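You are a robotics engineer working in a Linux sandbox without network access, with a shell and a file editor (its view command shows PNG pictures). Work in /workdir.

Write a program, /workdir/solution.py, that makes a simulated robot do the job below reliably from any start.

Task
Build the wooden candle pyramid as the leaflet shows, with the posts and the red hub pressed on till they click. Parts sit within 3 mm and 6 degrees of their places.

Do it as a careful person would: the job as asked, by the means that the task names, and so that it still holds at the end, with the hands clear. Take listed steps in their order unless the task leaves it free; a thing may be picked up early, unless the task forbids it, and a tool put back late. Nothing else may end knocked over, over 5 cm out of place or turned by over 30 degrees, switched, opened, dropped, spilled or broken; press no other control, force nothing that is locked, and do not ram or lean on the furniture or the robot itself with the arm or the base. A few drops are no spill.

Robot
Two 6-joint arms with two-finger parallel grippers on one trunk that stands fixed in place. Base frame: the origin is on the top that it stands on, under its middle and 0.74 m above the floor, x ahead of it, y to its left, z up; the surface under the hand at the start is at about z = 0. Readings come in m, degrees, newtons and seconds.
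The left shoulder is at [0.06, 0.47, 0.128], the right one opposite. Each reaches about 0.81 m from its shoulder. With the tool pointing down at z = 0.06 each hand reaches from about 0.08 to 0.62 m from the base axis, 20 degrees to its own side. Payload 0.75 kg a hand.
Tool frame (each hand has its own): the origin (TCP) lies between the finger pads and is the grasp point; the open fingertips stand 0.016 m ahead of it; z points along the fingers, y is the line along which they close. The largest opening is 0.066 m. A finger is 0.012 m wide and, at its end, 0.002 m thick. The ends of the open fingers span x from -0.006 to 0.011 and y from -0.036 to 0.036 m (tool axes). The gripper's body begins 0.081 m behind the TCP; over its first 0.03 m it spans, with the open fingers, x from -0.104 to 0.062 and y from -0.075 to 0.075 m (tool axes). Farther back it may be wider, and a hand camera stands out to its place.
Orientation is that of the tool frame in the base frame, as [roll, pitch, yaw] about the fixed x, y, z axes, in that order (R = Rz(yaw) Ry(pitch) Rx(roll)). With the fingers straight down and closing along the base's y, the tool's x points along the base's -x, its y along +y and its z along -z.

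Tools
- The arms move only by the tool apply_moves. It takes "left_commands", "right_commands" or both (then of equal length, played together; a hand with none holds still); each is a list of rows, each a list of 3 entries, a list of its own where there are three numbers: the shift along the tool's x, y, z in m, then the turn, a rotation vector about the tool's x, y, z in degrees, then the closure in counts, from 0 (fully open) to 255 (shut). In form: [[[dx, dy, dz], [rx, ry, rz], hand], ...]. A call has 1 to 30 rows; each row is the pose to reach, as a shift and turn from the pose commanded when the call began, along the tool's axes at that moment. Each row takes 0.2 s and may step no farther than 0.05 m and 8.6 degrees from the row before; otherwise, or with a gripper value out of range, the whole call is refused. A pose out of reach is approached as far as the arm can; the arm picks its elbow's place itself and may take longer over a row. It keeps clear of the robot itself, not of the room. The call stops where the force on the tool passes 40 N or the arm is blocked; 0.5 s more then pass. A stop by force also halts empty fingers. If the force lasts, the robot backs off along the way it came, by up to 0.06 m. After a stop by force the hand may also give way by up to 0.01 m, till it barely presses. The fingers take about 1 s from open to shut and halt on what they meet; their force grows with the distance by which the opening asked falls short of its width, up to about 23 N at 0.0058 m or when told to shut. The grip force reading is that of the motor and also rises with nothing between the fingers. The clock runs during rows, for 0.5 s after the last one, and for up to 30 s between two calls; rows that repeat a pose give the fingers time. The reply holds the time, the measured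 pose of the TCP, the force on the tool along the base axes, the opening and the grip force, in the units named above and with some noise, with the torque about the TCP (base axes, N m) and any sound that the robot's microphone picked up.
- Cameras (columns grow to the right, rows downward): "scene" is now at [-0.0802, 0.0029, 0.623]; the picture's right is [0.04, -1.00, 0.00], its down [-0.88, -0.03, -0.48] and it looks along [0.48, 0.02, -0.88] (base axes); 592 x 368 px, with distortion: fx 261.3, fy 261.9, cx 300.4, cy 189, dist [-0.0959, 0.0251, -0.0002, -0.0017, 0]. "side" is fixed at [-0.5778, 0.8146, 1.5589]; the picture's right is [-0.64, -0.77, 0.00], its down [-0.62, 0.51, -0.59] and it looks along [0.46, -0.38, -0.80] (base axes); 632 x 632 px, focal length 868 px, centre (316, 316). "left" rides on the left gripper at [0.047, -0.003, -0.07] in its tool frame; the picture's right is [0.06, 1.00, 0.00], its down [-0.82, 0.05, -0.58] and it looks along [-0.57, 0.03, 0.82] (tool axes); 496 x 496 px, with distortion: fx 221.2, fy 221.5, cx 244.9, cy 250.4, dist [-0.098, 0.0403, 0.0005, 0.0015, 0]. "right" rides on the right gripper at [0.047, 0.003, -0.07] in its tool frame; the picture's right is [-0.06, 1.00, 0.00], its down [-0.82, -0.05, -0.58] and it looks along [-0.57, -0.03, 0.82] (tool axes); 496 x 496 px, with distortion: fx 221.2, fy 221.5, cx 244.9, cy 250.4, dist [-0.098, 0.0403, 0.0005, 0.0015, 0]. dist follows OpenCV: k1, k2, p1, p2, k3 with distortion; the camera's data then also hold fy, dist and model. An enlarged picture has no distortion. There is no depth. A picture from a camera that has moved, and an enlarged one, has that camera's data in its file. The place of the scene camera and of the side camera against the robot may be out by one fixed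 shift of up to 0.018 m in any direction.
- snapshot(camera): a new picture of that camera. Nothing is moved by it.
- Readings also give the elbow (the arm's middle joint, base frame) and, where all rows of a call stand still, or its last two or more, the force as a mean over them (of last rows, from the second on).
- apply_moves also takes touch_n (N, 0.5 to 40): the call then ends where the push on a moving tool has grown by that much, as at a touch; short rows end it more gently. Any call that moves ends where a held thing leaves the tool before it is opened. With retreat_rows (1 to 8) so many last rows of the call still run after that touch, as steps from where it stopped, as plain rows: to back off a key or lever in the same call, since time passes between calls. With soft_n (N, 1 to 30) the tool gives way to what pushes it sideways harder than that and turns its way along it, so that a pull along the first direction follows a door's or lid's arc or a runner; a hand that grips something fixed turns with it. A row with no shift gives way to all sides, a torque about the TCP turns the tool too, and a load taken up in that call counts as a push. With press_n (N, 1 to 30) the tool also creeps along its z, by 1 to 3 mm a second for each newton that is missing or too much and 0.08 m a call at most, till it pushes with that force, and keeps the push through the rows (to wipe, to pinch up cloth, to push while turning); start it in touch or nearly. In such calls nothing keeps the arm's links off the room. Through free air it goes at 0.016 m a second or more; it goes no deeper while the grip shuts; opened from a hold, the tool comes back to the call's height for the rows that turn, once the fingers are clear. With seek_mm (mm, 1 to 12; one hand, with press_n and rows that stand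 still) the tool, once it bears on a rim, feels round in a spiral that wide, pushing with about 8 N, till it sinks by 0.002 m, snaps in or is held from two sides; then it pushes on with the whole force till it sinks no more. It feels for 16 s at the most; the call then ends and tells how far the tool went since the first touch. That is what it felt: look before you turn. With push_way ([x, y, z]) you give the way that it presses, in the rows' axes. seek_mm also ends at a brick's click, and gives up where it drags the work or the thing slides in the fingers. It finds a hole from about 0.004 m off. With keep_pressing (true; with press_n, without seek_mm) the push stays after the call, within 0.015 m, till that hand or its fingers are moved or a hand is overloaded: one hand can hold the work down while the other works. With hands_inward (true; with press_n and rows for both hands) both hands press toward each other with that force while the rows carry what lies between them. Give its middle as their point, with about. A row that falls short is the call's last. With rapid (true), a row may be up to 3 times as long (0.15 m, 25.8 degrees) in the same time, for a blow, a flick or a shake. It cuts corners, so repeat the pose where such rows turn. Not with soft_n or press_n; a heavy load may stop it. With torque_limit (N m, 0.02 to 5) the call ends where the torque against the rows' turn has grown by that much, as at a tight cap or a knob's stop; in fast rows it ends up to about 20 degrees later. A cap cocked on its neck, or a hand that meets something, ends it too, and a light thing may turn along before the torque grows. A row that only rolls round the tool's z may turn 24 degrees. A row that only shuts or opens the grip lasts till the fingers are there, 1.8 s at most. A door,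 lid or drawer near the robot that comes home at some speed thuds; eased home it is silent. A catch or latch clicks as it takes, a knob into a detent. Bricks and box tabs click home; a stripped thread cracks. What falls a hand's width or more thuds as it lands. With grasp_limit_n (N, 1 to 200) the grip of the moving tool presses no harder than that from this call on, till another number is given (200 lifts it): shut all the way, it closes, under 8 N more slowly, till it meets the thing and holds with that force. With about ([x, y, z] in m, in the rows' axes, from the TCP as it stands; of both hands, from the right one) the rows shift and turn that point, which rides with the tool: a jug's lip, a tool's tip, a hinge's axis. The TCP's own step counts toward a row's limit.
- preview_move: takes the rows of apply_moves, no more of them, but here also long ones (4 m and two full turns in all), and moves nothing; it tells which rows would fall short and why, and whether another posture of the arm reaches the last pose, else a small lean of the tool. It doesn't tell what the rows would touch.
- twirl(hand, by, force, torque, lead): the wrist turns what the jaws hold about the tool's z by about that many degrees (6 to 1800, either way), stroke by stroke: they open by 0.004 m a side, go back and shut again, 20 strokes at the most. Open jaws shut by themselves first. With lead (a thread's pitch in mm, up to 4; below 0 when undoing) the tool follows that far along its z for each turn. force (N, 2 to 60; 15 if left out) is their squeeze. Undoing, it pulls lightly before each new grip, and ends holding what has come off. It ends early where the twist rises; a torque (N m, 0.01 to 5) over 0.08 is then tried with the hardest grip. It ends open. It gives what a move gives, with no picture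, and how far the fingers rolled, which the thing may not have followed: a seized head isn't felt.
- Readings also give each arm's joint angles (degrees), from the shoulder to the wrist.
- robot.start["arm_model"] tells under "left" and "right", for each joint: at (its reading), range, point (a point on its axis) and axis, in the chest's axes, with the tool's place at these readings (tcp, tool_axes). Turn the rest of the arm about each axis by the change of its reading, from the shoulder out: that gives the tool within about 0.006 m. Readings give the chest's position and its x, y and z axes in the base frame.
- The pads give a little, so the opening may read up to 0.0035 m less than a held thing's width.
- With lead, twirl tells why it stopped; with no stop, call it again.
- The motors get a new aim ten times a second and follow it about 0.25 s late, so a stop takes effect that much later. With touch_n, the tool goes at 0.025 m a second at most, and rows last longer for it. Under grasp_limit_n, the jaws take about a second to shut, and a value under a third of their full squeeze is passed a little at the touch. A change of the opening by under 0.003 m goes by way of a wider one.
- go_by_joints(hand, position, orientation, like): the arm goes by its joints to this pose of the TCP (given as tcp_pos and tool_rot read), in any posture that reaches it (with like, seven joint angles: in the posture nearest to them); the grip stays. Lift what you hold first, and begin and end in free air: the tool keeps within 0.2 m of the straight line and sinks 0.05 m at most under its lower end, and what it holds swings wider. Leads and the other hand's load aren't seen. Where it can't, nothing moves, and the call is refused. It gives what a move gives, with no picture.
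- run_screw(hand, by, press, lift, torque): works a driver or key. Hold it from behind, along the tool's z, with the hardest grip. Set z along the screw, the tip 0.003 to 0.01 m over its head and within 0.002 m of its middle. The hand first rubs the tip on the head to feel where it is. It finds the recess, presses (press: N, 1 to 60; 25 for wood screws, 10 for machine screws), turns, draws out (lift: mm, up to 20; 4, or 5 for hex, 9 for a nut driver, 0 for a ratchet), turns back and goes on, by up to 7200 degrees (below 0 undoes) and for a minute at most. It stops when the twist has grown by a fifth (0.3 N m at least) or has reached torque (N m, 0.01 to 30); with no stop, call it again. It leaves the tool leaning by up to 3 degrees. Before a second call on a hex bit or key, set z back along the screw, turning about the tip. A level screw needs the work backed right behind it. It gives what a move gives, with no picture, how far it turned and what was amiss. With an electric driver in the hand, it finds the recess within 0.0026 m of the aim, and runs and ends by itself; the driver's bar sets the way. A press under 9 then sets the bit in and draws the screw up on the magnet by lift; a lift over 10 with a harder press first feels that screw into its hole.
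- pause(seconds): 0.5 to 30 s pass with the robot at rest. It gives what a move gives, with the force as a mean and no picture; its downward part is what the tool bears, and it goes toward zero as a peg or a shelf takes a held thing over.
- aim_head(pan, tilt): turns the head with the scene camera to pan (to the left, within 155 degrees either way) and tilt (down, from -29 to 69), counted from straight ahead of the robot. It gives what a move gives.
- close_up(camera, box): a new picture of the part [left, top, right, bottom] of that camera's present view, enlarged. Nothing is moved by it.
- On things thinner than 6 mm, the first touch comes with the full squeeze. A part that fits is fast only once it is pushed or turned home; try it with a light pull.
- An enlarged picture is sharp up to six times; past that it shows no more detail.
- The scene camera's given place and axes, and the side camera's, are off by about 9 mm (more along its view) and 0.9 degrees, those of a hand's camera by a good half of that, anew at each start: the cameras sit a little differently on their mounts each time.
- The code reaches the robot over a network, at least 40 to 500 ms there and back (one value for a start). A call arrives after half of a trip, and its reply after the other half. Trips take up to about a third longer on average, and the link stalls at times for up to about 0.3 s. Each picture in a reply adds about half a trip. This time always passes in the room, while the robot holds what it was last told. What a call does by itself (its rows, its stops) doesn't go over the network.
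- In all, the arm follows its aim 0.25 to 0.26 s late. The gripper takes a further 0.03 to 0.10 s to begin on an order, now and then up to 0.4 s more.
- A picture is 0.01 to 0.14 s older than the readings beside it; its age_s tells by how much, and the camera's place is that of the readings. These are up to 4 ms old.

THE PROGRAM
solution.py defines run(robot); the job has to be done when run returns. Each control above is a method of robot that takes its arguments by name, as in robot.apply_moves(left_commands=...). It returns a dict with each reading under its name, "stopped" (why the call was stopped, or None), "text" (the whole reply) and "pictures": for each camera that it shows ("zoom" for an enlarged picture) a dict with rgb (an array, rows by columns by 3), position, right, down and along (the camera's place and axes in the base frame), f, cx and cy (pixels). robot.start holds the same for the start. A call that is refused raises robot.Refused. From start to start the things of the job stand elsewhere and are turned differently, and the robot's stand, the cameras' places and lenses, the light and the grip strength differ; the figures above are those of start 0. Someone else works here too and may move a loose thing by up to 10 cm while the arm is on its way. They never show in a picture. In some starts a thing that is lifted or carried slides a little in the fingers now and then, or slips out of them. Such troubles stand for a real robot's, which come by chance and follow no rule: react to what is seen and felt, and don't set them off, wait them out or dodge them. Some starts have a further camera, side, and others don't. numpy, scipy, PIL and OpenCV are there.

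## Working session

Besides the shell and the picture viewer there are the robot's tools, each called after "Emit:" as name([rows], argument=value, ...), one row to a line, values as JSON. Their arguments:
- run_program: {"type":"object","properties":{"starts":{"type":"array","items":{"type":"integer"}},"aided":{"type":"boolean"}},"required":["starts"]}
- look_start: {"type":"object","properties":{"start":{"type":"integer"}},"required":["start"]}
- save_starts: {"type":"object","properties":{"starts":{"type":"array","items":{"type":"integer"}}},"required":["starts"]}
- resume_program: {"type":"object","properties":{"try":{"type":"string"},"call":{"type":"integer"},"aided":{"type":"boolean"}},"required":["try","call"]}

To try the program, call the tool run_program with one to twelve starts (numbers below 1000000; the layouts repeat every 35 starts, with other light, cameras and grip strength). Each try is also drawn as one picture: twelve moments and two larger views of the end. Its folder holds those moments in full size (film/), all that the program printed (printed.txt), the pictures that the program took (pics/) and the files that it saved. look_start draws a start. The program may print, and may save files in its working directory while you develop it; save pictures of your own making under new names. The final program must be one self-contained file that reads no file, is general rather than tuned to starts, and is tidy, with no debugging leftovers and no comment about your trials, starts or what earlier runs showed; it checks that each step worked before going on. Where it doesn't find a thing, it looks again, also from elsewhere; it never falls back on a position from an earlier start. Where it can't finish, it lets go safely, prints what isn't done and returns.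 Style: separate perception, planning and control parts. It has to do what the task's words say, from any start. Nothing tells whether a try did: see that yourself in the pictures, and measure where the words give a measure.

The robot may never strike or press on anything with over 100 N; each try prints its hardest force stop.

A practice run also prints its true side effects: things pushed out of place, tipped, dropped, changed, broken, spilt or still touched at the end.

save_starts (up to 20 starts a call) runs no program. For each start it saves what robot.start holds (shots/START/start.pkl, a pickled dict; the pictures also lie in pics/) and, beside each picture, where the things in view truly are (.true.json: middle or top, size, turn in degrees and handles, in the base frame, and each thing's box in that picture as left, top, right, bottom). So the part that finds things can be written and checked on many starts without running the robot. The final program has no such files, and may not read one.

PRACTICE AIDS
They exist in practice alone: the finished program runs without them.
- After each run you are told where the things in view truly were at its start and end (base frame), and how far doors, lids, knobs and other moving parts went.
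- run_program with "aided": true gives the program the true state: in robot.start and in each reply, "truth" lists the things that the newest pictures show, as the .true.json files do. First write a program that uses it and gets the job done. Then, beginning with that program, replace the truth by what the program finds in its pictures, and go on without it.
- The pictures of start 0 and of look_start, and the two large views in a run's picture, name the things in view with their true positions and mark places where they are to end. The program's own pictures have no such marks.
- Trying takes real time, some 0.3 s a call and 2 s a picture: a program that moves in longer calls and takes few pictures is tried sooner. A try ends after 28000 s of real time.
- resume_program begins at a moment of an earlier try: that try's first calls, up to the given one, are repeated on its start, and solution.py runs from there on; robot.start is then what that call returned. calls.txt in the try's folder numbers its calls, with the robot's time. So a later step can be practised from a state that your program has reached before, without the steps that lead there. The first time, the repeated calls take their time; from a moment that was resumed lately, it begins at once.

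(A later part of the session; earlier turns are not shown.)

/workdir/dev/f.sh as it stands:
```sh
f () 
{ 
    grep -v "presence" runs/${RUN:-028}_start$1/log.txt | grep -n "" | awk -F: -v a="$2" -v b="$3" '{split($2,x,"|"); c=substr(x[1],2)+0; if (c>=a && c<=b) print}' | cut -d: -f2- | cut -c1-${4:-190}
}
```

Emit:
run_program(starts=[35,37,39,41,42,44,45,46,48,50,51,52], aided=true)

```text
start 35: the program ran to its end; ended at 1229 s after 803 calls; force stops 0; side effects: none; picture: runs/030_start35/film.png
truly, at the start (base frame, m): pyramid base middle [0.394, -0.011, 0.016], turned -68.0 degrees; turntable middle [0.498, -0.279, 0.076], turned -177.0 degrees; wooden snowman middle [0.282, -0.396, 0.025], turned 106.0 degrees; wooden snowman middle [0.134, 0.05, 0.025], turned 170.0 degrees; wooden snowman middle [0.241, -0.255, 0.025], turned -145.0 degrees; small red candle middle [0.472, -0.178, 0.028], turned -52.0 degrees; small red candle middle [0.179, 0.044, 0.028], turned -81.0 degrees; red crossbar middle [0.255, 0.41, 0.006], turned -165.0 degrees; wooden vane middle [0.266, 0.544, 0.006], turned -34.0 degrees; wooden vane middle [0.145, 0.254, 0.006], turned 170.0 degrees; wooden vane middle [0.369, 0.343, 0.02], turned -180.0 degrees; wooden vane middle [0.266, 0.196, 0.006], turned 114.0 degrees; wooden vane middle [0.503, 0.31, 0.006], turned -126.0 degrees; wooden vane middle [0.494, 0.209, 0.006], turned 152.0 degrees; turned post middle [0.231, -0.109, 0.061], turned -92.0 degrees; turned post middle [0.508, -0.381, 0.061], turned -85.0 degrees
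truly, at the end (base frame, m): pyramid base middle [0.394, -0.011, 0.016], turned -68.0 degrees; turntable middle [0.394, -0.01, 0.095], turned 132.0 degrees; wooden snowman middle [0.401, -0.044, 0.052], turned 14.0 degrees; wooden snowman middle [0.419, 0.012, 0.052], turned -96.0 degrees; wooden snowman middle [0.361, 0.0, 0.052], turned -113.0 degrees; small red candle middle [0.47, 0.02, 0.046], turned -20.0 degrees; small red candle middle [0.319, -0.041, 0.046], turned -89.0 degrees; red crossbar middle [0.393, -0.011, 0.127], turned 112.0 degrees; wooden vane middle [0.454, 0.018, 0.174], turned 26.0 degrees; wooden vane middle [0.449, -0.047, 0.174], turned -34.0 degrees; wooden vane middle [0.339, 0.026, 0.175], turned 146.0 degrees; wooden vane middle [0.334, -0.04, 0.175], turned -154.0 degrees; wooden vane middle [0.399, 0.056, 0.174], turned 86.0 degrees; wooden vane middle [0.39, -0.077, 0.174], turned -94.0 degrees; turned post middle [0.366, 0.058, 0.077], turned -70.0 degrees; turned post middle [0.422, -0.079, 0.077], turned -48.0 degrees
Setback: the turntable is not where it was
Setback: the snowman would not go in
The pyramid is built.

start 37: the program ran to its end; ended at 1028 s after 629 calls; force stops 0; side effects: none; picture: runs/030_start37/film.png
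truly, at the start (base frame, m): pyramid base middle [0.341, -0.004, 0.016], turned -91.0 degrees; turntable middle [0.487, -0.293, 0.076], turned -91.0 degrees; wooden snowman middle [0.165, -0.036, 0.025], turned 133.0 degrees; wooden snowman middle [0.406, -0.15, 0.025], turned -46.0 degrees; wooden snowman middle [0.233, -0.337, 0.025], turned 131.0 degrees; small red candle middle [0.271, -0.145, 0.028], turned -17.0 degrees; small red candle middle [0.288, -0.253, 0.028], turned -54.0 degrees; red crossbar middle [0.147, 0.309, 0.006], turned 122.0 degrees; wooden vane middle [0.311, 0.346, 0.006], turned -91.0 degrees; wooden vane middle [0.493, 0.364, 0.006], turned -94.0 degrees; wooden vane middle [0.532, 0.04, 0.006], turned -103.0 degrees; wooden vane middle [0.502, 0.234, 0.006], turned -21.0 degrees; wooden vane middle [0.293, 0.179, 0.006], turned -171.0 degrees; wooden vane middle [0.137, 0.104, 0.006], turned -137.0 degrees; turned post middle [0.32, -0.205, 0.061], turned -114.0 degrees; turned post middle [0.333, -0.363, 0.061], turned -67.0 degrees
truly, at the end (base frame, m): pyramid base middle [0.341, -0.004, 0.016], turned -91.0 degrees; turntable middle [0.341, -0.005, 0.095], turned -158.0 degrees; wooden snowman middle [0.329, 0.027, 0.052], turned 152.0 degrees; wooden snowman middle [0.32, -0.032, 0.052], turned -129.0 degrees; wooden snowman middle [0.375, -0.01, 0.052], turned 35.0 degrees; small red candle middle [0.259, -0.003, 0.046], turned 8.0 degrees; small red candle middle [0.423, -0.005, 0.046], turned -79.0 degrees; red crossbar middle [0.341, -0.005, 0.127], turned 89.0 degrees; wooden vane middle [0.394, 0.035, 0.174], turned 37.0 degrees; wooden vane middle [0.288, -0.045, 0.175], turned -143.0 degrees; wooden vane middle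 [0.333, 0.061, 0.174], turned 97.0 degrees; wooden vane middle [0.402, -0.031, 0.175], turned -23.0 degrees; wooden vane middle [0.349, -0.071, 0.175], turned -83.0 degrees; wooden vane middle [0.28, 0.022, 0.174], turned 157.0 degrees; turned post middle [0.34, -0.078, 0.077], turned -101.0 degrees; turned post middle [0.342, 0.07, 0.077], turned -143.0 degrees
The pyramid is built.

start 39: the program ran to its end; ended at 1009 s after 626 calls; force stops 0; side effects: none; picture: runs/030_start39/film.png
truly, at the start (base frame, m): pyramid base middle [0.286, -0.052, 0.016], turned 179.0 degrees; turntable middle [0.12, -0.264, 0.076], turned -161.0 degrees; wooden snowman middle [0.496, -0.194, 0.025], turned 146.0 degrees; wooden snowman middle [0.299, -0.411, 0.025], turned -79.0 degrees; wooden snowman middle [0.426, -0.197, 0.025], turned -54.0 degrees; small red candle middle [0.223, -0.261, 0.028], turned -21.0 degrees; small red candle middle [0.284, -0.34, 0.028], turned -66.0 degrees; red crossbar middle [0.16, 0.285, 0.006], turned 110.0 degrees; wooden vane middle [0.209, 0.482, 0.006], turned -109.0 degrees; wooden vane middle [0.32, 0.343, 0.02], turned -180.0 degrees; wooden vane middle [0.32, 0.293, 0.02], turned -180.0 degrees; wooden vane middle [0.277, 0.175, 0.006], turned -145.0 degrees; wooden vane middle [0.464, 0.13, 0.006], turned -130.0 degrees; wooden vane middle [0.095, 0.076, 0.006], turned 110.0 degrees; turned post middle [0.377, -0.284, 0.061], turned -129.0 degrees; turned post middle [0.377, -0.378, 0.061], turned -97.0 degrees
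truly, at the end (base frame, m): pyramid base middle [0.286, -0.052, 0.016], turned 179.0 degrees; turntable middle [0.286, -0.052, 0.095], turned -26.0 degrees; wooden snowman middle [0.267, -0.023, 0.052], turned 15.0 degrees; wooden snowman middle [0.32, -0.05, 0.052], turned 57.0 degrees; wooden snowman middle [0.27, -0.083, 0.052], turned -13.0 degrees; small red candle middle [0.285, -0.134, 0.046], turned -27.0 degrees; small red candle middle [0.287, 0.03, 0.046], turned -44.0 degrees; red crossbar middle [0.285, -0.052, 0.127], turned -1.0 degrees; wooden vane middle [0.349, -0.031, 0.174], turned 19.0 degrees; wooden vane middle [0.273, -0.117, 0.174], turned -101.0 degrees; wooden vane middle [0.335, -0.096, 0.174], turned -41.0 degrees; wooden vane middle [0.223, -0.073, 0.174], turned -161.0 degrees; wooden vane middle [0.236, -0.008, 0.175], turned 139.0 degrees; wooden vane middle [0.298, 0.013, 0.174], turned 79.0 degrees; turned post middle [0.212, -0.051, 0.077], turned -115.0 degrees; turned post middle [0.36, -0.053, 0.077], turned -69.0 degrees
Setback: the snowman did not go home
The pyramid is built.

start 41: the program ran to its end; ended at 956 s after 549 calls; force stops 0; side effects: none; picture: runs/030_start41/film.png
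truly, at the start (base frame, m): pyramid base middle [0.398, 0.03, 0.016], turned -91.0 degrees; turntable middle [0.426, -0.262, 0.076], turned 168.0 degrees; wooden snowman middle [0.552, -0.146, 0.025], turned -19.0 degrees; wooden snowman middle [0.116, -0.282, 0.025], turned 104.0 degrees; wooden snowman middle [0.557, -0.192, 0.025], turned -78.0 degrees; small red candle middle [0.566, -0.334, 0.028], turned 27.0 degrees; small red candle middle [0.201, -0.169, 0.028], turned -165.0 degrees; red crossbar middle [0.258, 0.281, 0.006], turned -89.0 degrees; wooden vane middle [0.275, 0.524, 0.006], turned 14.0 degrees; wooden vane middle [0.369, 0.393, 0.02], turned -180.0 degrees; wooden vane middle [0.369, 0.343, 0.02], turned -180.0 degrees; wooden vane middle [0.139, 0.196, 0.006], turned 84.0 degrees; wooden vane middle [0.494, 0.312, 0.006], turned -116.0 degrees; wooden vane middle [0.326, 0.261, 0.006], turned 36.0 degrees; turned post middle [0.24, -0.127, 0.061], turned -115.0 degrees; turned post middle [0.406, -0.38, 0.061], turned -92.0 degrees
truly, at the end (base frame, m): pyramid base middle [0.398, 0.03, 0.016], turned -91.0 degrees; turntable middle [0.398, 0.031, 0.095], turned 157.0 degrees; wooden snowman middle [0.412, 0.062, 0.052], turned -127.0 degrees; wooden snowman middle [0.418, 0.003, 0.052], turned -114.0 degrees; wooden snowman middle [0.364, 0.027, 0.052], turned -134.0 degrees; small red candle middle [0.317, 0.032, 0.046], turned 68.0 degrees; small red candle middle [0.481, 0.029, 0.046], turned 159.0 degrees; red crossbar middle [0.398, 0.03, 0.127], turned -91.0 degrees; wooden vane middle [0.345, -0.009, 0.175], turned -144.0 degrees; wooden vane middle [0.452, 0.07, 0.174], turned 36.0 degrees; wooden vane middle [0.459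, 0.004, 0.174], turned -24.0 degrees; wooden vane middle [0.405, -0.035, 0.175], turned -84.0 degrees; wooden vane middle [0.392, 0.097, 0.174], turned 96.0 degrees; wooden vane middle [0.337, 0.057, 0.175], turned 156.0 degrees; turned post middle [0.399, 0.104, 0.077], turned -86.0 degrees; turned post middle [0.397, -0.044, 0.077], turned -63.0 degrees
The pyramid is built.

start 42: the program ran to its end; ended at 1038 s after 611 calls; force stops 0; side effects: none; picture: runs/030_start42/film.png
truly, at the start (base frame, m): pyramid base middle [0.322, 0.034, 0.016], turned -90.0 degrees; turntable middle [0.452, -0.157, 0.076], turned 90.0 degrees; wooden snowman middle [0.468, -0.076, 0.025], turned 88.0 degrees; wooden snowman middle [0.138, -0.066, 0.025], turned -160.0 degrees; wooden snowman middle [0.332, -0.153, 0.025], turned 91.0 degrees; small red candle middle [0.236, -0.108, 0.028], turned 24.0 degrees; small red candle middle [0.086, -0.231, 0.028], turned 51.0 degrees; red crossbar middle [0.456, 0.528, 0.006], turned 166.0 degrees; wooden vane middle [0.106, 0.172, 0.006], turned -125.0 degrees; wooden vane middle [0.478, 0.289, 0.006], turned 36.0 degrees; wooden vane middle [0.162, 0.354, 0.006], turned 4.0 degrees; wooden vane middle [0.366, 0.285, 0.02], turned 179.0 degrees; wooden vane middle [0.283, 0.209, 0.006], turned 14.0 degrees; wooden vane middle [0.544, 0.05, 0.006], turned -102.0 degrees; turned post middle [0.351, -0.211, 0.061], turned -66.0 degrees; turned post middle [0.384, -0.354, 0.061], turned -56.0 degrees
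truly, at the end (base frame, m): pyramid base middle [0.322, 0.034, 0.016], turned -90.0 degrees; turntable middle [0.322, 0.034, 0.095], turned -172.0 degrees; wooden snowman middle [0.353, 0.021, 0.052], turned -131.0 degrees; wooden snowman middle [0.317, 0.068, 0.052], turned 177.0 degrees; wooden snowman middle [0.294, 0.013, 0.052], turned -170.0 degrees; small red candle middle [0.24, 0.034, 0.046], turned 38.0 degrees; small red candle middle [0.404, 0.034, 0.046], turned 42.0 degrees; red crossbar middle [0.322, 0.034, 0.127], turned 90.0 degrees; wooden vane middle [0.383, 0.008, 0.174], turned -23.0 degrees; wooden vane middle [0.33, -0.032, 0.175], turned -83.0 degrees; wooden vane middle [0.314, 0.1, 0.174], turned 97.0 degrees; wooden vane middle [0.268, -0.005, 0.174], turned -143.0 degrees; wooden vane middle [0.375, 0.073, 0.174], turned 37.0 degrees; wooden vane middle [0.261, 0.06, 0.175], turned 157.0 degrees; turned post middle [0.322, -0.04, 0.077], turned -52.0 degrees; turned post middle [0.322, 0.108, 0.077], turned 6.0 degrees
Setback: the turntable is not where it was
The pyramid is built.

start 44: the program ran to its end; ended at 2094 s after 1136 calls; force stops 0; side effects: none; picture: runs/030_start44/film.png
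truly, at the start (base frame, m): pyramid base middle [0.34, 0.023, 0.016], turned -90.0 degrees; turntable middle [0.527, -0.154, 0.076], turned 71.0 degrees; wooden snowman middle [0.236, -0.26, 0.025], turned -178.0 degrees; wooden snowman middle [0.181, 0.111, 0.025], turned 80.0 degrees; wooden snowman middle [0.522, -0.355, 0.025], turned 89.0 degrees; small red candle middle [0.351, -0.116, 0.028], turned 4.0 degrees; small red candle middle [0.398, -0.31, 0.028], turned 157.0 degrees; red crossbar middle [0.149, 0.209, 0.006], turned 25.0 degrees; wooden vane middle [0.512, 0.08, 0.006], turned -80.0 degrees; wooden vane middle [0.495, 0.313, 0.006], turned 173.0 degrees; wooden vane middle [0.498, 0.492, 0.006], turned 26.0 degrees; wooden vane middle [0.351, 0.29, 0.02], turned -178.0 degrees; wooden vane middle [0.141, 0.337, 0.006], turned 44.0 degrees; wooden vane middle [0.469, 0.231, 0.006], turned 47.0 degrees; turned post middle [0.351, -0.255, 0.061], turned -127.0 degrees; turned post middle [0.524, -0.317, 0.061], turned -91.0 degrees
truly, at the end (base frame, m): pyramid base middle [0.341, 0.024, 0.016], turned -90.0 degrees; turntable middle [0.341, 0.024, 0.095], turned -49.0 degrees; wooden snowman middle [0.316, 0.002, 0.052], turned 39.0 degrees; wooden snowman middle [0.334, 0.058, 0.052], turned -61.0 degrees; wooden snowman middle [0.374, 0.014, 0.052], turned -146.0 degrees; small red candle middle [0.259, 0.024, 0.046], turned 20.0 degrees; small red candle middle [0.423, 0.025, 0.046], turned -88.0 degrees; red crossbar middle [0.341, 0.025, 0.127], turned 90.0 degrees; wooden vane middle [0.276, 0.01, 0.174], turned -167.0 degrees; wooden vane middle [0.386, -0.024, 0.174], turned -47.0 degrees; wooden vane middle [0.296, 0.073,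 0.174], turned 133.0 degrees; wooden vane middle [0.406, 0.039, 0.174], turned 13.0 degrees; wooden vane middle [0.321, -0.039, 0.174], turned -107.0 degrees; wooden vane middle [0.361, 0.088, 0.174], turned 73.0 degrees; turned post middle [0.341, 0.098, 0.077], turned -98.0 degrees; turned post middle [0.341, -0.05, 0.077], turned -45.0 degrees
Setback: the right arm has no free way
Setback: the candle has turned in the fingers
Setback: the candle would not go in
Setback: the candle would not go in
Setback: the vane would not go in
Setback: the vane would not go in
Setback: the vane would not go in
Setback: the vane would not go in
The pyramid is built.

start 45: the program ran to its end; ended at 1045 s after 595 calls; force stops 0; side effects: none; picture: runs/030_start45/film.png
truly, at the start (base frame, m): pyramid base middle [0.257, 0.032, 0.016], turned -6.0 degrees; turntable middle [0.316, -0.195, 0.076], turned -171.0 degrees; wooden snowman middle [0.446, -0.064, 0.025], turned -127.0 degrees; wooden snowman middle [0.091, -0.318, 0.025], turned -128.0 degrees; wooden snowman middle [0.193, -0.265, 0.025], turned -20.0 degrees; small red candle middle [0.277, -0.406, 0.028], turned 123.0 degrees; small red candle middle [0.389, -0.3, 0.028], turned 161.0 degrees; red crossbar middle [-0.024, 0.148, 0.006], turned -125.0 degrees; wooden vane middle [0.211, 0.492, 0.006], turned -144.0 degrees; wooden vane middle [0.385, 0.291, 0.006], turned 129.0 degrees; wooden vane middle [0.173, 0.348, 0.006], turned -78.0 degrees; wooden vane middle [0.071, 0.221, 0.006], turned 79.0 degrees; wooden vane middle [0.269, 0.243, 0.02], turned -180.0 degrees; wooden vane middle [0.27, 0.193, 0.02], turned -180.0 degrees; turned post middle [0.16, -0.2, 0.061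], turned -84.0 degrees; turned post middle [0.197, -0.36, 0.061], turned -124.0 degrees
truly, at the end (base frame, m): pyramid base middle [0.257, 0.032, 0.016], turned -6.0 degrees; turntable middle [0.257, 0.032, 0.095], turned 109.0 degrees; wooden snowman middle [0.231, 0.055, 0.052], turned -138.0 degrees; wooden snowman middle [0.289, 0.043, 0.052], turned 67.0 degrees; wooden snowman middle [0.25, -0.002, 0.052], turned -152.0 degrees; small red candle middle [0.266, 0.113, 0.046], turned 167.0 degrees; small red candle middle [0.248, -0.05, 0.046], turned -119.0 degrees; red crossbar middle [0.256, 0.032, 0.127], turned -6.0 degrees; wooden vane middle [0.202, -0.006, 0.174], turned -145.0 degrees; wooden vane middle [0.317, 0.004, 0.174], turned -25.0 degrees; wooden vane middle [0.311, 0.07, 0.174], turned 35.0 degrees; wooden vane middle [0.262, -0.034, 0.175], turned -85.0 degrees; wooden vane middle [0.196, 0.06, 0.175], turned 155.0 degrees; wooden vane middle [0.251, 0.098, 0.174], turned 95.0 degrees; turned post middle [0.183, 0.04, 0.077], turned -166.0 degrees; turned post middle [0.33, 0.024, 0.077], turned -167.0 degrees
The pyramid is built.

start 46: the program ran to its end; ended at 1190 s after 637 calls; force stops 0; side effects: none; picture: runs/030_start46/film.png
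truly, at the start (base frame, m): pyramid base middle [0.332, 0.03, 0.016], turned -89.0 degrees; turntable middle [0.393, -0.248, 0.076], turned 0.0 degrees; wooden snowman middle [0.371, -0.143, 0.025], turned -170.0 degrees; wooden snowman middle [0.191, -0.208, 0.025], turned 62.0 degrees; wooden snowman middle [0.212, -0.139, 0.025], turned -88.0 degrees; small red candle middle [0.109, -0.263, 0.028], turned -122.0 degrees; small red candle middle [0.284, -0.342, 0.028], turned 91.0 degrees; red crossbar middle [0.107, 0.089, 0.006], turned -113.0 degrees; wooden vane middle [0.508, 0.269, 0.006], turned -73.0 degrees; wooden vane middle [0.369, 0.393, 0.02], turned -180.0 degrees; wooden vane middle [0.34, 0.227, 0.006], turned -114.0 degrees; wooden vane middle [0.201, 0.48, 0.006], turned 43.0 degrees; wooden vane middle [0.219, 0.296, 0.006], turned 61.0 degrees; wooden vane middle [0.527, 0.123, 0.006], turned -112.0 degrees; turned post middle [0.315, -0.224, 0.061], turned -85.0 degrees; turned post middle [0.28, -0.285, 0.061], turned -95.0 degrees
truly, at the end (base frame, m): pyramid base middle [0.332, 0.029, 0.016], turned -88.0 degrees; turntable middle [0.331, 0.029, 0.095], turned 170.0 degrees; wooden snowman middle [0.338, 0.063, 0.052], turned 136.0 degrees; wooden snowman middle [0.299, 0.017, 0.052], turned -173.0 degrees; wooden snowman middle [0.357, 0.007, 0.052], turned 156.0 degrees; small red candle middle [0.413, 0.031, 0.046], turned 7.0 degrees; small red candle middle [0.25, 0.027, 0.046], turned 69.0 degrees; red crossbar middle [0.331, 0.029, 0.127], turned -88.0 degrees; wooden vane middle [0.386, 0.067, 0.174], turned 34.0 degrees; wooden vane middle [0.391, 0.001, 0.175], turned -25.0 degrees; wooden vane middle [0.277, -0.009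, 0.175], turned -146.0 degrees; wooden vane middle [0.201, 0.48, 0.006], turned 43.0 degrees; wooden vane middle [0.337, -0.037, 0.175], turned -86.0 degrees; wooden vane middle [0.271, 0.057, 0.175], turned 154.0 degrees; turned post middle [0.334, -0.045, 0.077], turned -53.0 degrees; turned post middle [0.33, 0.103, 0.077], turned -124.0 degrees
Setback: no vane can be brought to its place
Setback: no vane can be brought to its place
Setback: no vane can be brought to its place
Setback: no vane can be brought to its place
Not done: fitting 1 x vane

start 48: the program ran to its end; ended at 1475 s after 858 calls; force stops 1, the hardest at 40 N; side effects: pyramid rack was pushed out of place; picture: runs/030_start48/film.png
truly, at the start (base frame, m): pyramid base middle [0.383, -0.08, 0.016], turned -100.0 degrees; turntable middle [0.434, -0.299, 0.076], turned 50.0 degrees; wooden snowman middle [0.365, -0.436, 0.025], turned -39.0 degrees; wooden snowman middle [0.525, -0.545, 0.025], turned -28.0 degrees; wooden snowman middle [0.55, -0.203, 0.025], turned 43.0 degrees; small red candle middle [0.279, -0.409, 0.028], turned 130.0 degrees; small red candle middle [0.114, -0.1, 0.028], turned -150.0 degrees; red crossbar middle [0.134, 0.3, 0.006], turned -138.0 degrees; wooden vane middle [0.306, 0.424, 0.006], turned -35.0 degrees; wooden vane middle [0.369, 0.293, 0.02], turned -180.0 degrees; wooden vane middle [0.495, 0.258, 0.006], turned -43.0 degrees; wooden vane middle [0.369, 0.193, 0.02], turned -180.0 degrees; wooden vane middle [0.152, 0.024, 0.006], turned -159.0 degrees; wooden vane middle [0.37, 0.093, 0.02], turned -180.0 degrees; turned post middle [0.251, -0.338, 0.061], turned -120.0 degrees; turned post middle [0.432,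 -0.52, 0.061], turned -109.0 degrees
truly, at the end (base frame, m): pyramid base middle [0.382, -0.08, 0.016], turned -99.0 degrees; turntable middle [0.38, -0.078, 0.107], turned -158.0 degrees; wooden snowman middle [0.359, -0.105, 0.064], turned 144.0 degrees; wooden snowman middle [0.367, -0.046, 0.065], turned -19.0 degrees; wooden snowman middle [0.414, -0.082, 0.064], turned 137.0 degrees; small red candle middle [0.462, -0.094, 0.046], turned 139.0 degrees; small red candle middle [0.301, -0.067, 0.046], turned -113.0 degrees; red crossbar middle [0.381, -0.08, 0.127], turned 81.0 degrees; wooden vane middle [0.422, -0.027, 0.187], turned 52.0 degrees; wooden vane middle [0.341, -0.132, 0.186], turned -128.0 degrees; wooden vane middle [0.357, -0.018, 0.188], turned 112.0 degrees; wooden vane middle [0.316, -0.07, 0.188], turned 172.0 degrees; wooden vane middle [0.447, -0.089, 0.185], turned -8.0 degrees; wooden vane middle [0.407, -0.141, 0.185], turned -68.0 degrees; turned post middle [0.394, -0.007, 0.077], turned -102.0 degrees; turned post middle [0.37, -0.153, 0.077], turned -46.0 degrees
Setback: the vane did not go home
Setback: the hub is not where it was
Setback: the vane or its seat has shifted
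Setback: the hub is not where it was
Setback: stopped in row 6 (left hand): the force on the tool passed its limit at 40 N (the readings are from after the stop); the commanded pose is now the measured one
Setback: the vane did not go home
Setback: stopped in row 6 (left hand): the held thing left the tool; the commanded pose is now the measured one
Setback: the fingers did not get round the vane
Setback: the fingers did not get round the vane
The pyramid is built.

start 50: the program ran to its end; ended at 843 s after 516 calls; force stops 0; side effects: none; picture: runs/030_start50/film.png
truly, at the start (base frame, m): pyramid base middle [0.34, 0.043, 0.016], turned 176.0 degrees; turntable middle [0.179, -0.28, 0.076], turned 55.0 degrees; wooden snowman middle [0.148, -0.109, 0.025], turned 121.0 degrees; wooden snowman middle [0.48, -0.351, 0.025], turned 172.0 degrees; wooden snowman middle [0.342, -0.38, 0.025], turned -118.0 degrees; small red candle middle [0.295, -0.103, 0.028], turned 121.0 degrees; small red candle middle [0.384, -0.484, 0.028], turned -103.0 degrees; red crossbar middle [0.17, 0.296, 0.006], turned 72.0 degrees; wooden vane middle [0.239, 0.557, 0.006], turned -33.0 degrees; wooden vane middle [0.303, 0.36, 0.006], turned 171.0 degrees; wooden vane middle [0.523, 0.07, 0.006], turned -75.0 degrees; wooden vane middle [0.497, 0.238, 0.006], turned 116.0 degrees; wooden vane middle [0.369, 0.243, 0.02], turned -180.0 degrees; wooden vane middle [0.496, 0.347, 0.006], turned -13.0 degrees; turned post middle [0.282, -0.174, 0.061], turned -104.0 degrees; turned post middle [0.401, -0.257, 0.061], turned -110.0 degrees
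truly, at the end (base frame, m): pyramid base middle [0.34, 0.043, 0.016], turned 176.0 degrees; turntable middle [0.34, 0.044, 0.095], turned 58.0 degrees; wooden snowman middle [0.311, 0.027, 0.052], turned -122.0 degrees; wooden snowman middle [0.37, 0.026, 0.052], turned -8.0 degrees; wooden snowman middle [0.341, 0.077, 0.052], turned 178.0 degrees; small red candle middle [0.346, 0.125, 0.046], turned 143.0 degrees; small red candle middle [0.335, -0.039, 0.046], turned -74.0 degrees; red crossbar middle [0.341, 0.044, 0.127], turned 176.0 degrees; wooden vane middle [0.305, -0.013, 0.174], turned -122.0 degrees; wooden vane middle [0.372, -0.015, 0.175], turned -62.0 degrees; wooden vane middle [0.274, 0.046, 0.174], turned 178.0 degrees; wooden vane middle [0.376, 0.1, 0.175], turned 58.0 degrees; wooden vane middle [0.407, 0.041, 0.175], turned -2.0 degrees; wooden vane middle [0.309, 0.102, 0.175], turned 118.0 degrees; turned post middle [0.414, 0.038, 0.077], turned -139.0 degrees; turned post middle [0.266, 0.048, 0.077], turned -67.0 degrees
The pyramid is built.

start 51: the program ran to its end; ended at 1189 s after 659 calls; force stops 0; side effects: none; picture: runs/030_start51/film.png
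truly, at the start (base frame, m): pyramid base middle [0.341, 0.008, 0.016], turned -93.0 degrees; turntable middle [0.429, -0.224, 0.076], turned -69.0 degrees; wooden snowman middle [0.257, -0.187, 0.025], turned -154.0 degrees; wooden snowman middle [0.267, -0.255, 0.025], turned -67.0 degrees; wooden snowman middle [0.195, -0.397, 0.025], turned -34.0 degrees; small red candle middle [0.546, -0.227, 0.028], turned 55.0 degrees; small red candle middle [0.49, -0.331, 0.028], turned -176.0 degrees; red crossbar middle [0.202, 0.37, 0.006], turned 174.0 degrees; wooden vane middle [0.517, 0.52, 0.006], turned -8.0 degrees; wooden vane middle [0.369, 0.393, 0.02], turned 180.0 degrees; wooden vane middle [0.228, 0.272, 0.006], turned -94.0 degrees; wooden vane middle [0.49, 0.349, 0.006], turned 99.0 degrees; wooden vane middle [0.298, 0.21, 0.006], turned 116.0 degrees; wooden vane middle [0.507, 0.224, 0.006], turned -75.0 degrees; turned post middle [0.195, -0.132, 0.061], turned -57.0 degrees; turned post middle [0.307, -0.425, 0.061], turned -77.0 degrees
truly, at the end (base frame, m): pyramid base middle [0.341, 0.008, 0.016], turned -94.0 degrees; turntable middle [0.341, 0.008, 0.095], turned -95.0 degrees; wooden snowman middle [0.307, 0.012, 0.052], turned 96.0 degrees; wooden snowman middle [0.361, 0.036, 0.052], turned -119.0 degrees; wooden snowman middle [0.355, -0.023, 0.052], turned -130.0 degrees; small red candle middle [0.26, 0.014, 0.046], turned 99.0 degrees; small red candle middle [0.423, 0.003, 0.046], turned -84.0 degrees; red crossbar middle [0.341, 0.008, 0.127], turned 86.0 degrees; wooden vane middle [0.291, -0.035, 0.175], turned -140.0 degrees; wooden vane middle [0.403, -0.014, 0.174], turned -20.0 degrees; wooden vane middle [0.392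, 0.051, 0.174], turned 40.0 degrees; wooden vane middle [0.329, 0.074, 0.174], turned 100.0 degrees; wooden vane middle [0.353, -0.057, 0.175], turned -80.0 degrees; wooden vane middle [0.278, 0.03, 0.175], turned 160.0 degrees; turned post middle [0.346, 0.082, 0.077], turned -32.0 degrees; turned post middle [0.337, -0.066, 0.077], turned -36.0 degrees
Setback: the candle has turned in the fingers
The pyramid is built.

start 52: the program ran to its end; ended at 1112 s after 576 calls; force stops 0; side effects: none; picture: runs/030_start52/film.png
truly, at the start (base frame, m): pyramid base middle [0.29, -0.005, 0.016], turned -90.0 degrees; turntable middle [0.47, -0.2, 0.076], turned -77.0 degrees; wooden snowman middle [0.349, -0.266, 0.025], turned -54.0 degrees; wooden snowman middle [0.426, -0.405, 0.025], turned -75.0 degrees; wooden snowman middle [0.232, -0.473, 0.025], turned 164.0 degrees; small red candle middle [0.502, -0.297, 0.028], turned -50.0 degrees; small red candle middle [0.209, -0.351, 0.028], turned -57.0 degrees; red crossbar middle [0.066, 0.343, 0.006], turned -167.0 degrees; wooden vane middle [0.25, 0.265, 0.006], turned 137.0 degrees; wooden vane middle [0.059, 0.222, 0.006], turned 164.0 degrees; wooden vane middle [0.438, 0.233, 0.006], turned 44.0 degrees; wooden vane middle [0.279, 0.444, 0.006], turned -52.0 degrees; wooden vane middle [0.132, -0.027, 0.006], turned 83.0 degrees; wooden vane middle [0.203, 0.183, 0.006], turned 9.0 degrees; turned post middle [0.243, -0.251, 0.061], turned -119.0 degrees; turned post middle [0.29, -0.341, 0.061], turned -93.0 degrees
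truly, at the end (base frame, m): pyramid base middle [0.29, -0.005, 0.016], turned -90.0 degrees; turntable middle [0.29, -0.005, 0.095], turned 162.0 degrees; wooden snowman middle [0.314, -0.03, 0.052], turned -24.0 degrees; wooden snowman middle [0.3, 0.028, 0.052], turned 117.0 degrees; wooden snowman middle [0.257, -0.012, 0.052], turned -45.0 degrees; small red candle middle [0.208, -0.004, 0.046], turned 5.0 degrees; small red candle middle [0.372, -0.005, 0.046], turned -90.0 degrees; red crossbar middle [0.291, -0.005, 0.127], turned -90.0 degrees; wooden vane middle [0.355, 0.009, 0.175], turned 12.0 degrees; wooden vane middle [0.334, -0.054, 0.174], turned -48.0 degrees; wooden vane middle [0.246, 0.045, 0.174], turned 132.0 degrees; wooden vane middle [0.269, -0.068, 0.174], turned -108.0 degrees; wooden vane middle [0.311, 0.058, 0.175], turned 72.0 degrees; wooden vane middle [0.225, -0.018, 0.174], turned -168.0 degrees; turned post middle [0.291, 0.069, 0.077], turned -104.0 degrees; turned post middle [0.29, -0.079, 0.077], turned -64.0 degrees
Setback: there is no room to take the snowman this way
The pyramid is built.
```

```bash
cd /workdir; . dev/f.sh; export RUN=030; grep -n "SETBACK\|PICK\|CRANK" runs/030_start48/log.txt | cut -c1-150 | tail -32; grep -n "SETBACK\|PICK\|CRANK\|swing" runs/030_start46/log.txt | cut -c1-150 | tail -22
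```

```text
177:[149|238] ===== PICK post right cost 0.9 grip 1 spare False at [ 423.5 -525.3    0. ] yaw 0 tilt 0.0 
204:[173|279] ===== PICK post right cost 1.7 grip 0 spare False at [ 244.6 -339.8    0. ] yaw 0 tilt 0.0 
229:[196|320] ===== PICK candle left cost 0.4 grip 1 spare False at [110.6 -99.   -0. ] yaw -0 tilt 0.0 
255:[219|356] ===== PICK candle right cost 2.7 grip 0 spare False at [ 271.2 -409.4   -0. ] yaw -7 tilt 0.0 
282:[243|392] ===== PICK crossbar left cost 11.0 grip 14 spare False at [136.8 300.4  -0. ] yaw 41 tilt 0.0 
321:[279|448] ===== PICK hub right cost 0.0 grip 1 spare False at [ 609.9 -429.5    0. ] yaw -11 tilt 0.0 
348:[301|484] ===== PICK vane left cost 7.1 grip 2 spare False at [273.9 445.7  12.9] yaw -32 tilt 34.3 
387:[337|541] !!!!! SETBACK the vane did not go home
400:[351|570] ===== PICK vane right cost 4.5 grip 0 spare False at [170.1 175.2  11.8] yaw -119 tilt 33.7 
413:[363|591] !!!!! SETBACK the hub is not where it was
419:[366|598] !!!!! SETBACK the vane or its seat has shifted
453:[393|636] ===== PICK vane left cost 8.8 grip 2 spare False at [414.2  90.1  20.9] yaw 179 tilt 3.4 
466:[404|654] !!!!! SETBACK the hub is not where it was
473:[410|671] !!!!! SETBACK stopped in row 6 (left hand): the force on the tool passed its limit at 40 N (the readings are from after the stop); the c
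537:[450|736] !!!!! SETBACK the vane did not go home
548:[462|762] ===== PICK vane right cost 5.1 grip 0 spare False at [126.2 193.1  11.9] yaw -115 tilt 32.7 
578:[486|803] ===== PICK vane left cost 15.4 grip 0 spare False at [436.8 292.4  25.5] yaw -176 tilt 1.5 spot
590:[498|822] !!!!! SETBACK stopped in row 6 (left hand): the held thing left the tool; the commanded pose is now the measured one
731:[591|954] ===== PICK vane left cost 14.8 grip 6 spare True at [503.9 291.3  13. ] yaw -62 tilt 34.1 spot
735:[599|969] !!!!! SETBACK the fingers did not get round the vane
751:[607|973] ===== PICK vane right cost 16.0 grip 178 spare True at [192.3  40.6  12.1] yaw -157 tilt 34.1 spot
768:[627|1023] ===== PICK vane right cost 5.9 grip 1 spare False at [ 255.6 -350.3   13. ] yaw -58 tilt 32.6 
799:[653|1070] ===== PICK vane left cost 17.1 grip 178 spare True at [504.5 291.7  12.4] yaw -62 tilt 34.2 spot
825:[676|1103] ===== PICK vane left cost 15.5 grip 178 spare True at [519.2 205.2  12.7] yaw 152 tilt 34.1 spot
829:[684|1127] !!!!! SETBACK the fingers did not get round the vane
831:[685|1127] ===== PICK vane left cost 17.1 grip 1 spare False at [519.6 205.2  12.4] yaw 152 tilt 34.3 spot
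849:[707|1172] ===== PICK vane right cost 5.8 grip 1 spare False at [ 147.1 -247.8   12.9] yaw 30 tilt 35.3 
890:[740|1238] ===== PICK vane left cost 20.8 grip 0 spare False at [128.5 214.9  20.6] yaw -120 tilt 3.6 spot
908:[761|1281] ===== PICK vane right cost 5.6 grip 1 spare False at [ 151.4 -250.    14.4] yaw 32 tilt 34.5 
940:[789|1340] ===== PICK vane left cost 18.5 grip 247 spare True at [301.  290.3  13. ] yaw 77 tilt 157.9 spot
962:[812|1378] ===== PICK vane left cost 16.5 grip 126 spare True at [404.1 110.9  12.8] yaw 119 tilt 32.7 spot
980:[833|1427] ===== PICK vane right cost 6.2 grip 1 spare False at [ 99.5 -79.6  11. ] yaw 2 tilt 33.6 
353:[294|529] ===== PICK candle right cost 4.5 grip 2 spare False at [ 107.7 -261.9   -0. ] yaw 4 tilt 0.0 
404:[337|601] ===== PICK crossbar right cost 3.0 grip 3 spare False at [108.4  90.5   0. ] yaw 67 tilt 0.0 
438:[366|649] ===== PICK hub right cost 0.2 grip 1 spare False at [ 538.8 -155.2   -0. ] yaw -1 tilt 0.0 
467:[390|696] ===== PICK vane left cost 5.5 grip 0 spare False at [419.3 392.5  20.8] yaw 180 tilt 3.7 
490:[410|731]   swing gain 7 by 25
497:[414|735] ===== PICK vane left cost 14.2 grip 6 spare True at [497.5 309.   12.6] yaw -71 tilt 34.3 spot
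515:[433|781] ===== PICK vane right cost 4.6 grip 1 spare False at [ 71.7 244.1  11.5] yaw -118 tilt 33.3 
539:[455|822]   swing gain 4 by 25
547:[460|837] ===== PICK vane left cost 14.7 grip 228 spare True at [201.3 257.5  13.5] yaw 63 tilt 33.7 spot
572:[483|882] ===== PICK vane right cost 13.4 grip 6 spare True at [  73.9 -115.5   12.8] yaw 77 tilt 33.8 spot
590:[503|932] ===== PICK vane left cost 4.5 grip 1 spare False at [ 206.1 -236.8   12.3] yaw 62 tilt 32.4 
614:[524|972]   swing gain 48 by 70
621:[528|978] ===== PICK vane left cost 15.4 grip 178 spare True at [360.9 265.7  11.7] yaw -112 tilt 34.7 spot
638:[547|1024] ===== PICK vane left cost 4.9 grip 0 spare False at [ 181.2 -107.7   12.6] yaw 92 tilt 32.6 
675:[578|1077]   swing gain 52 by 70
682:[582|1083] ===== PICK vane left cost 17.2 grip 7 spare True at [544.5 161.5  12.4] yaw -110 tilt 33.7 spot
699:[600|1122] ===== PICK vane left cost 4.6 grip 1 spare False at [273.5 297.6  13.9] yaw -88 tilt 34.2 
723:[623|1169]   swing gain 59 by 80
730:[627|1175] !!!!! SETBACK no vane can be brought to its place
735:[631|1184] !!!!! SETBACK no vane can be brought to its place
739:[634|1184] !!!!! SETBACK no vane can be brought to its place
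743:[637|1184] !!!!! SETBACK no vane can be brought to its place
```

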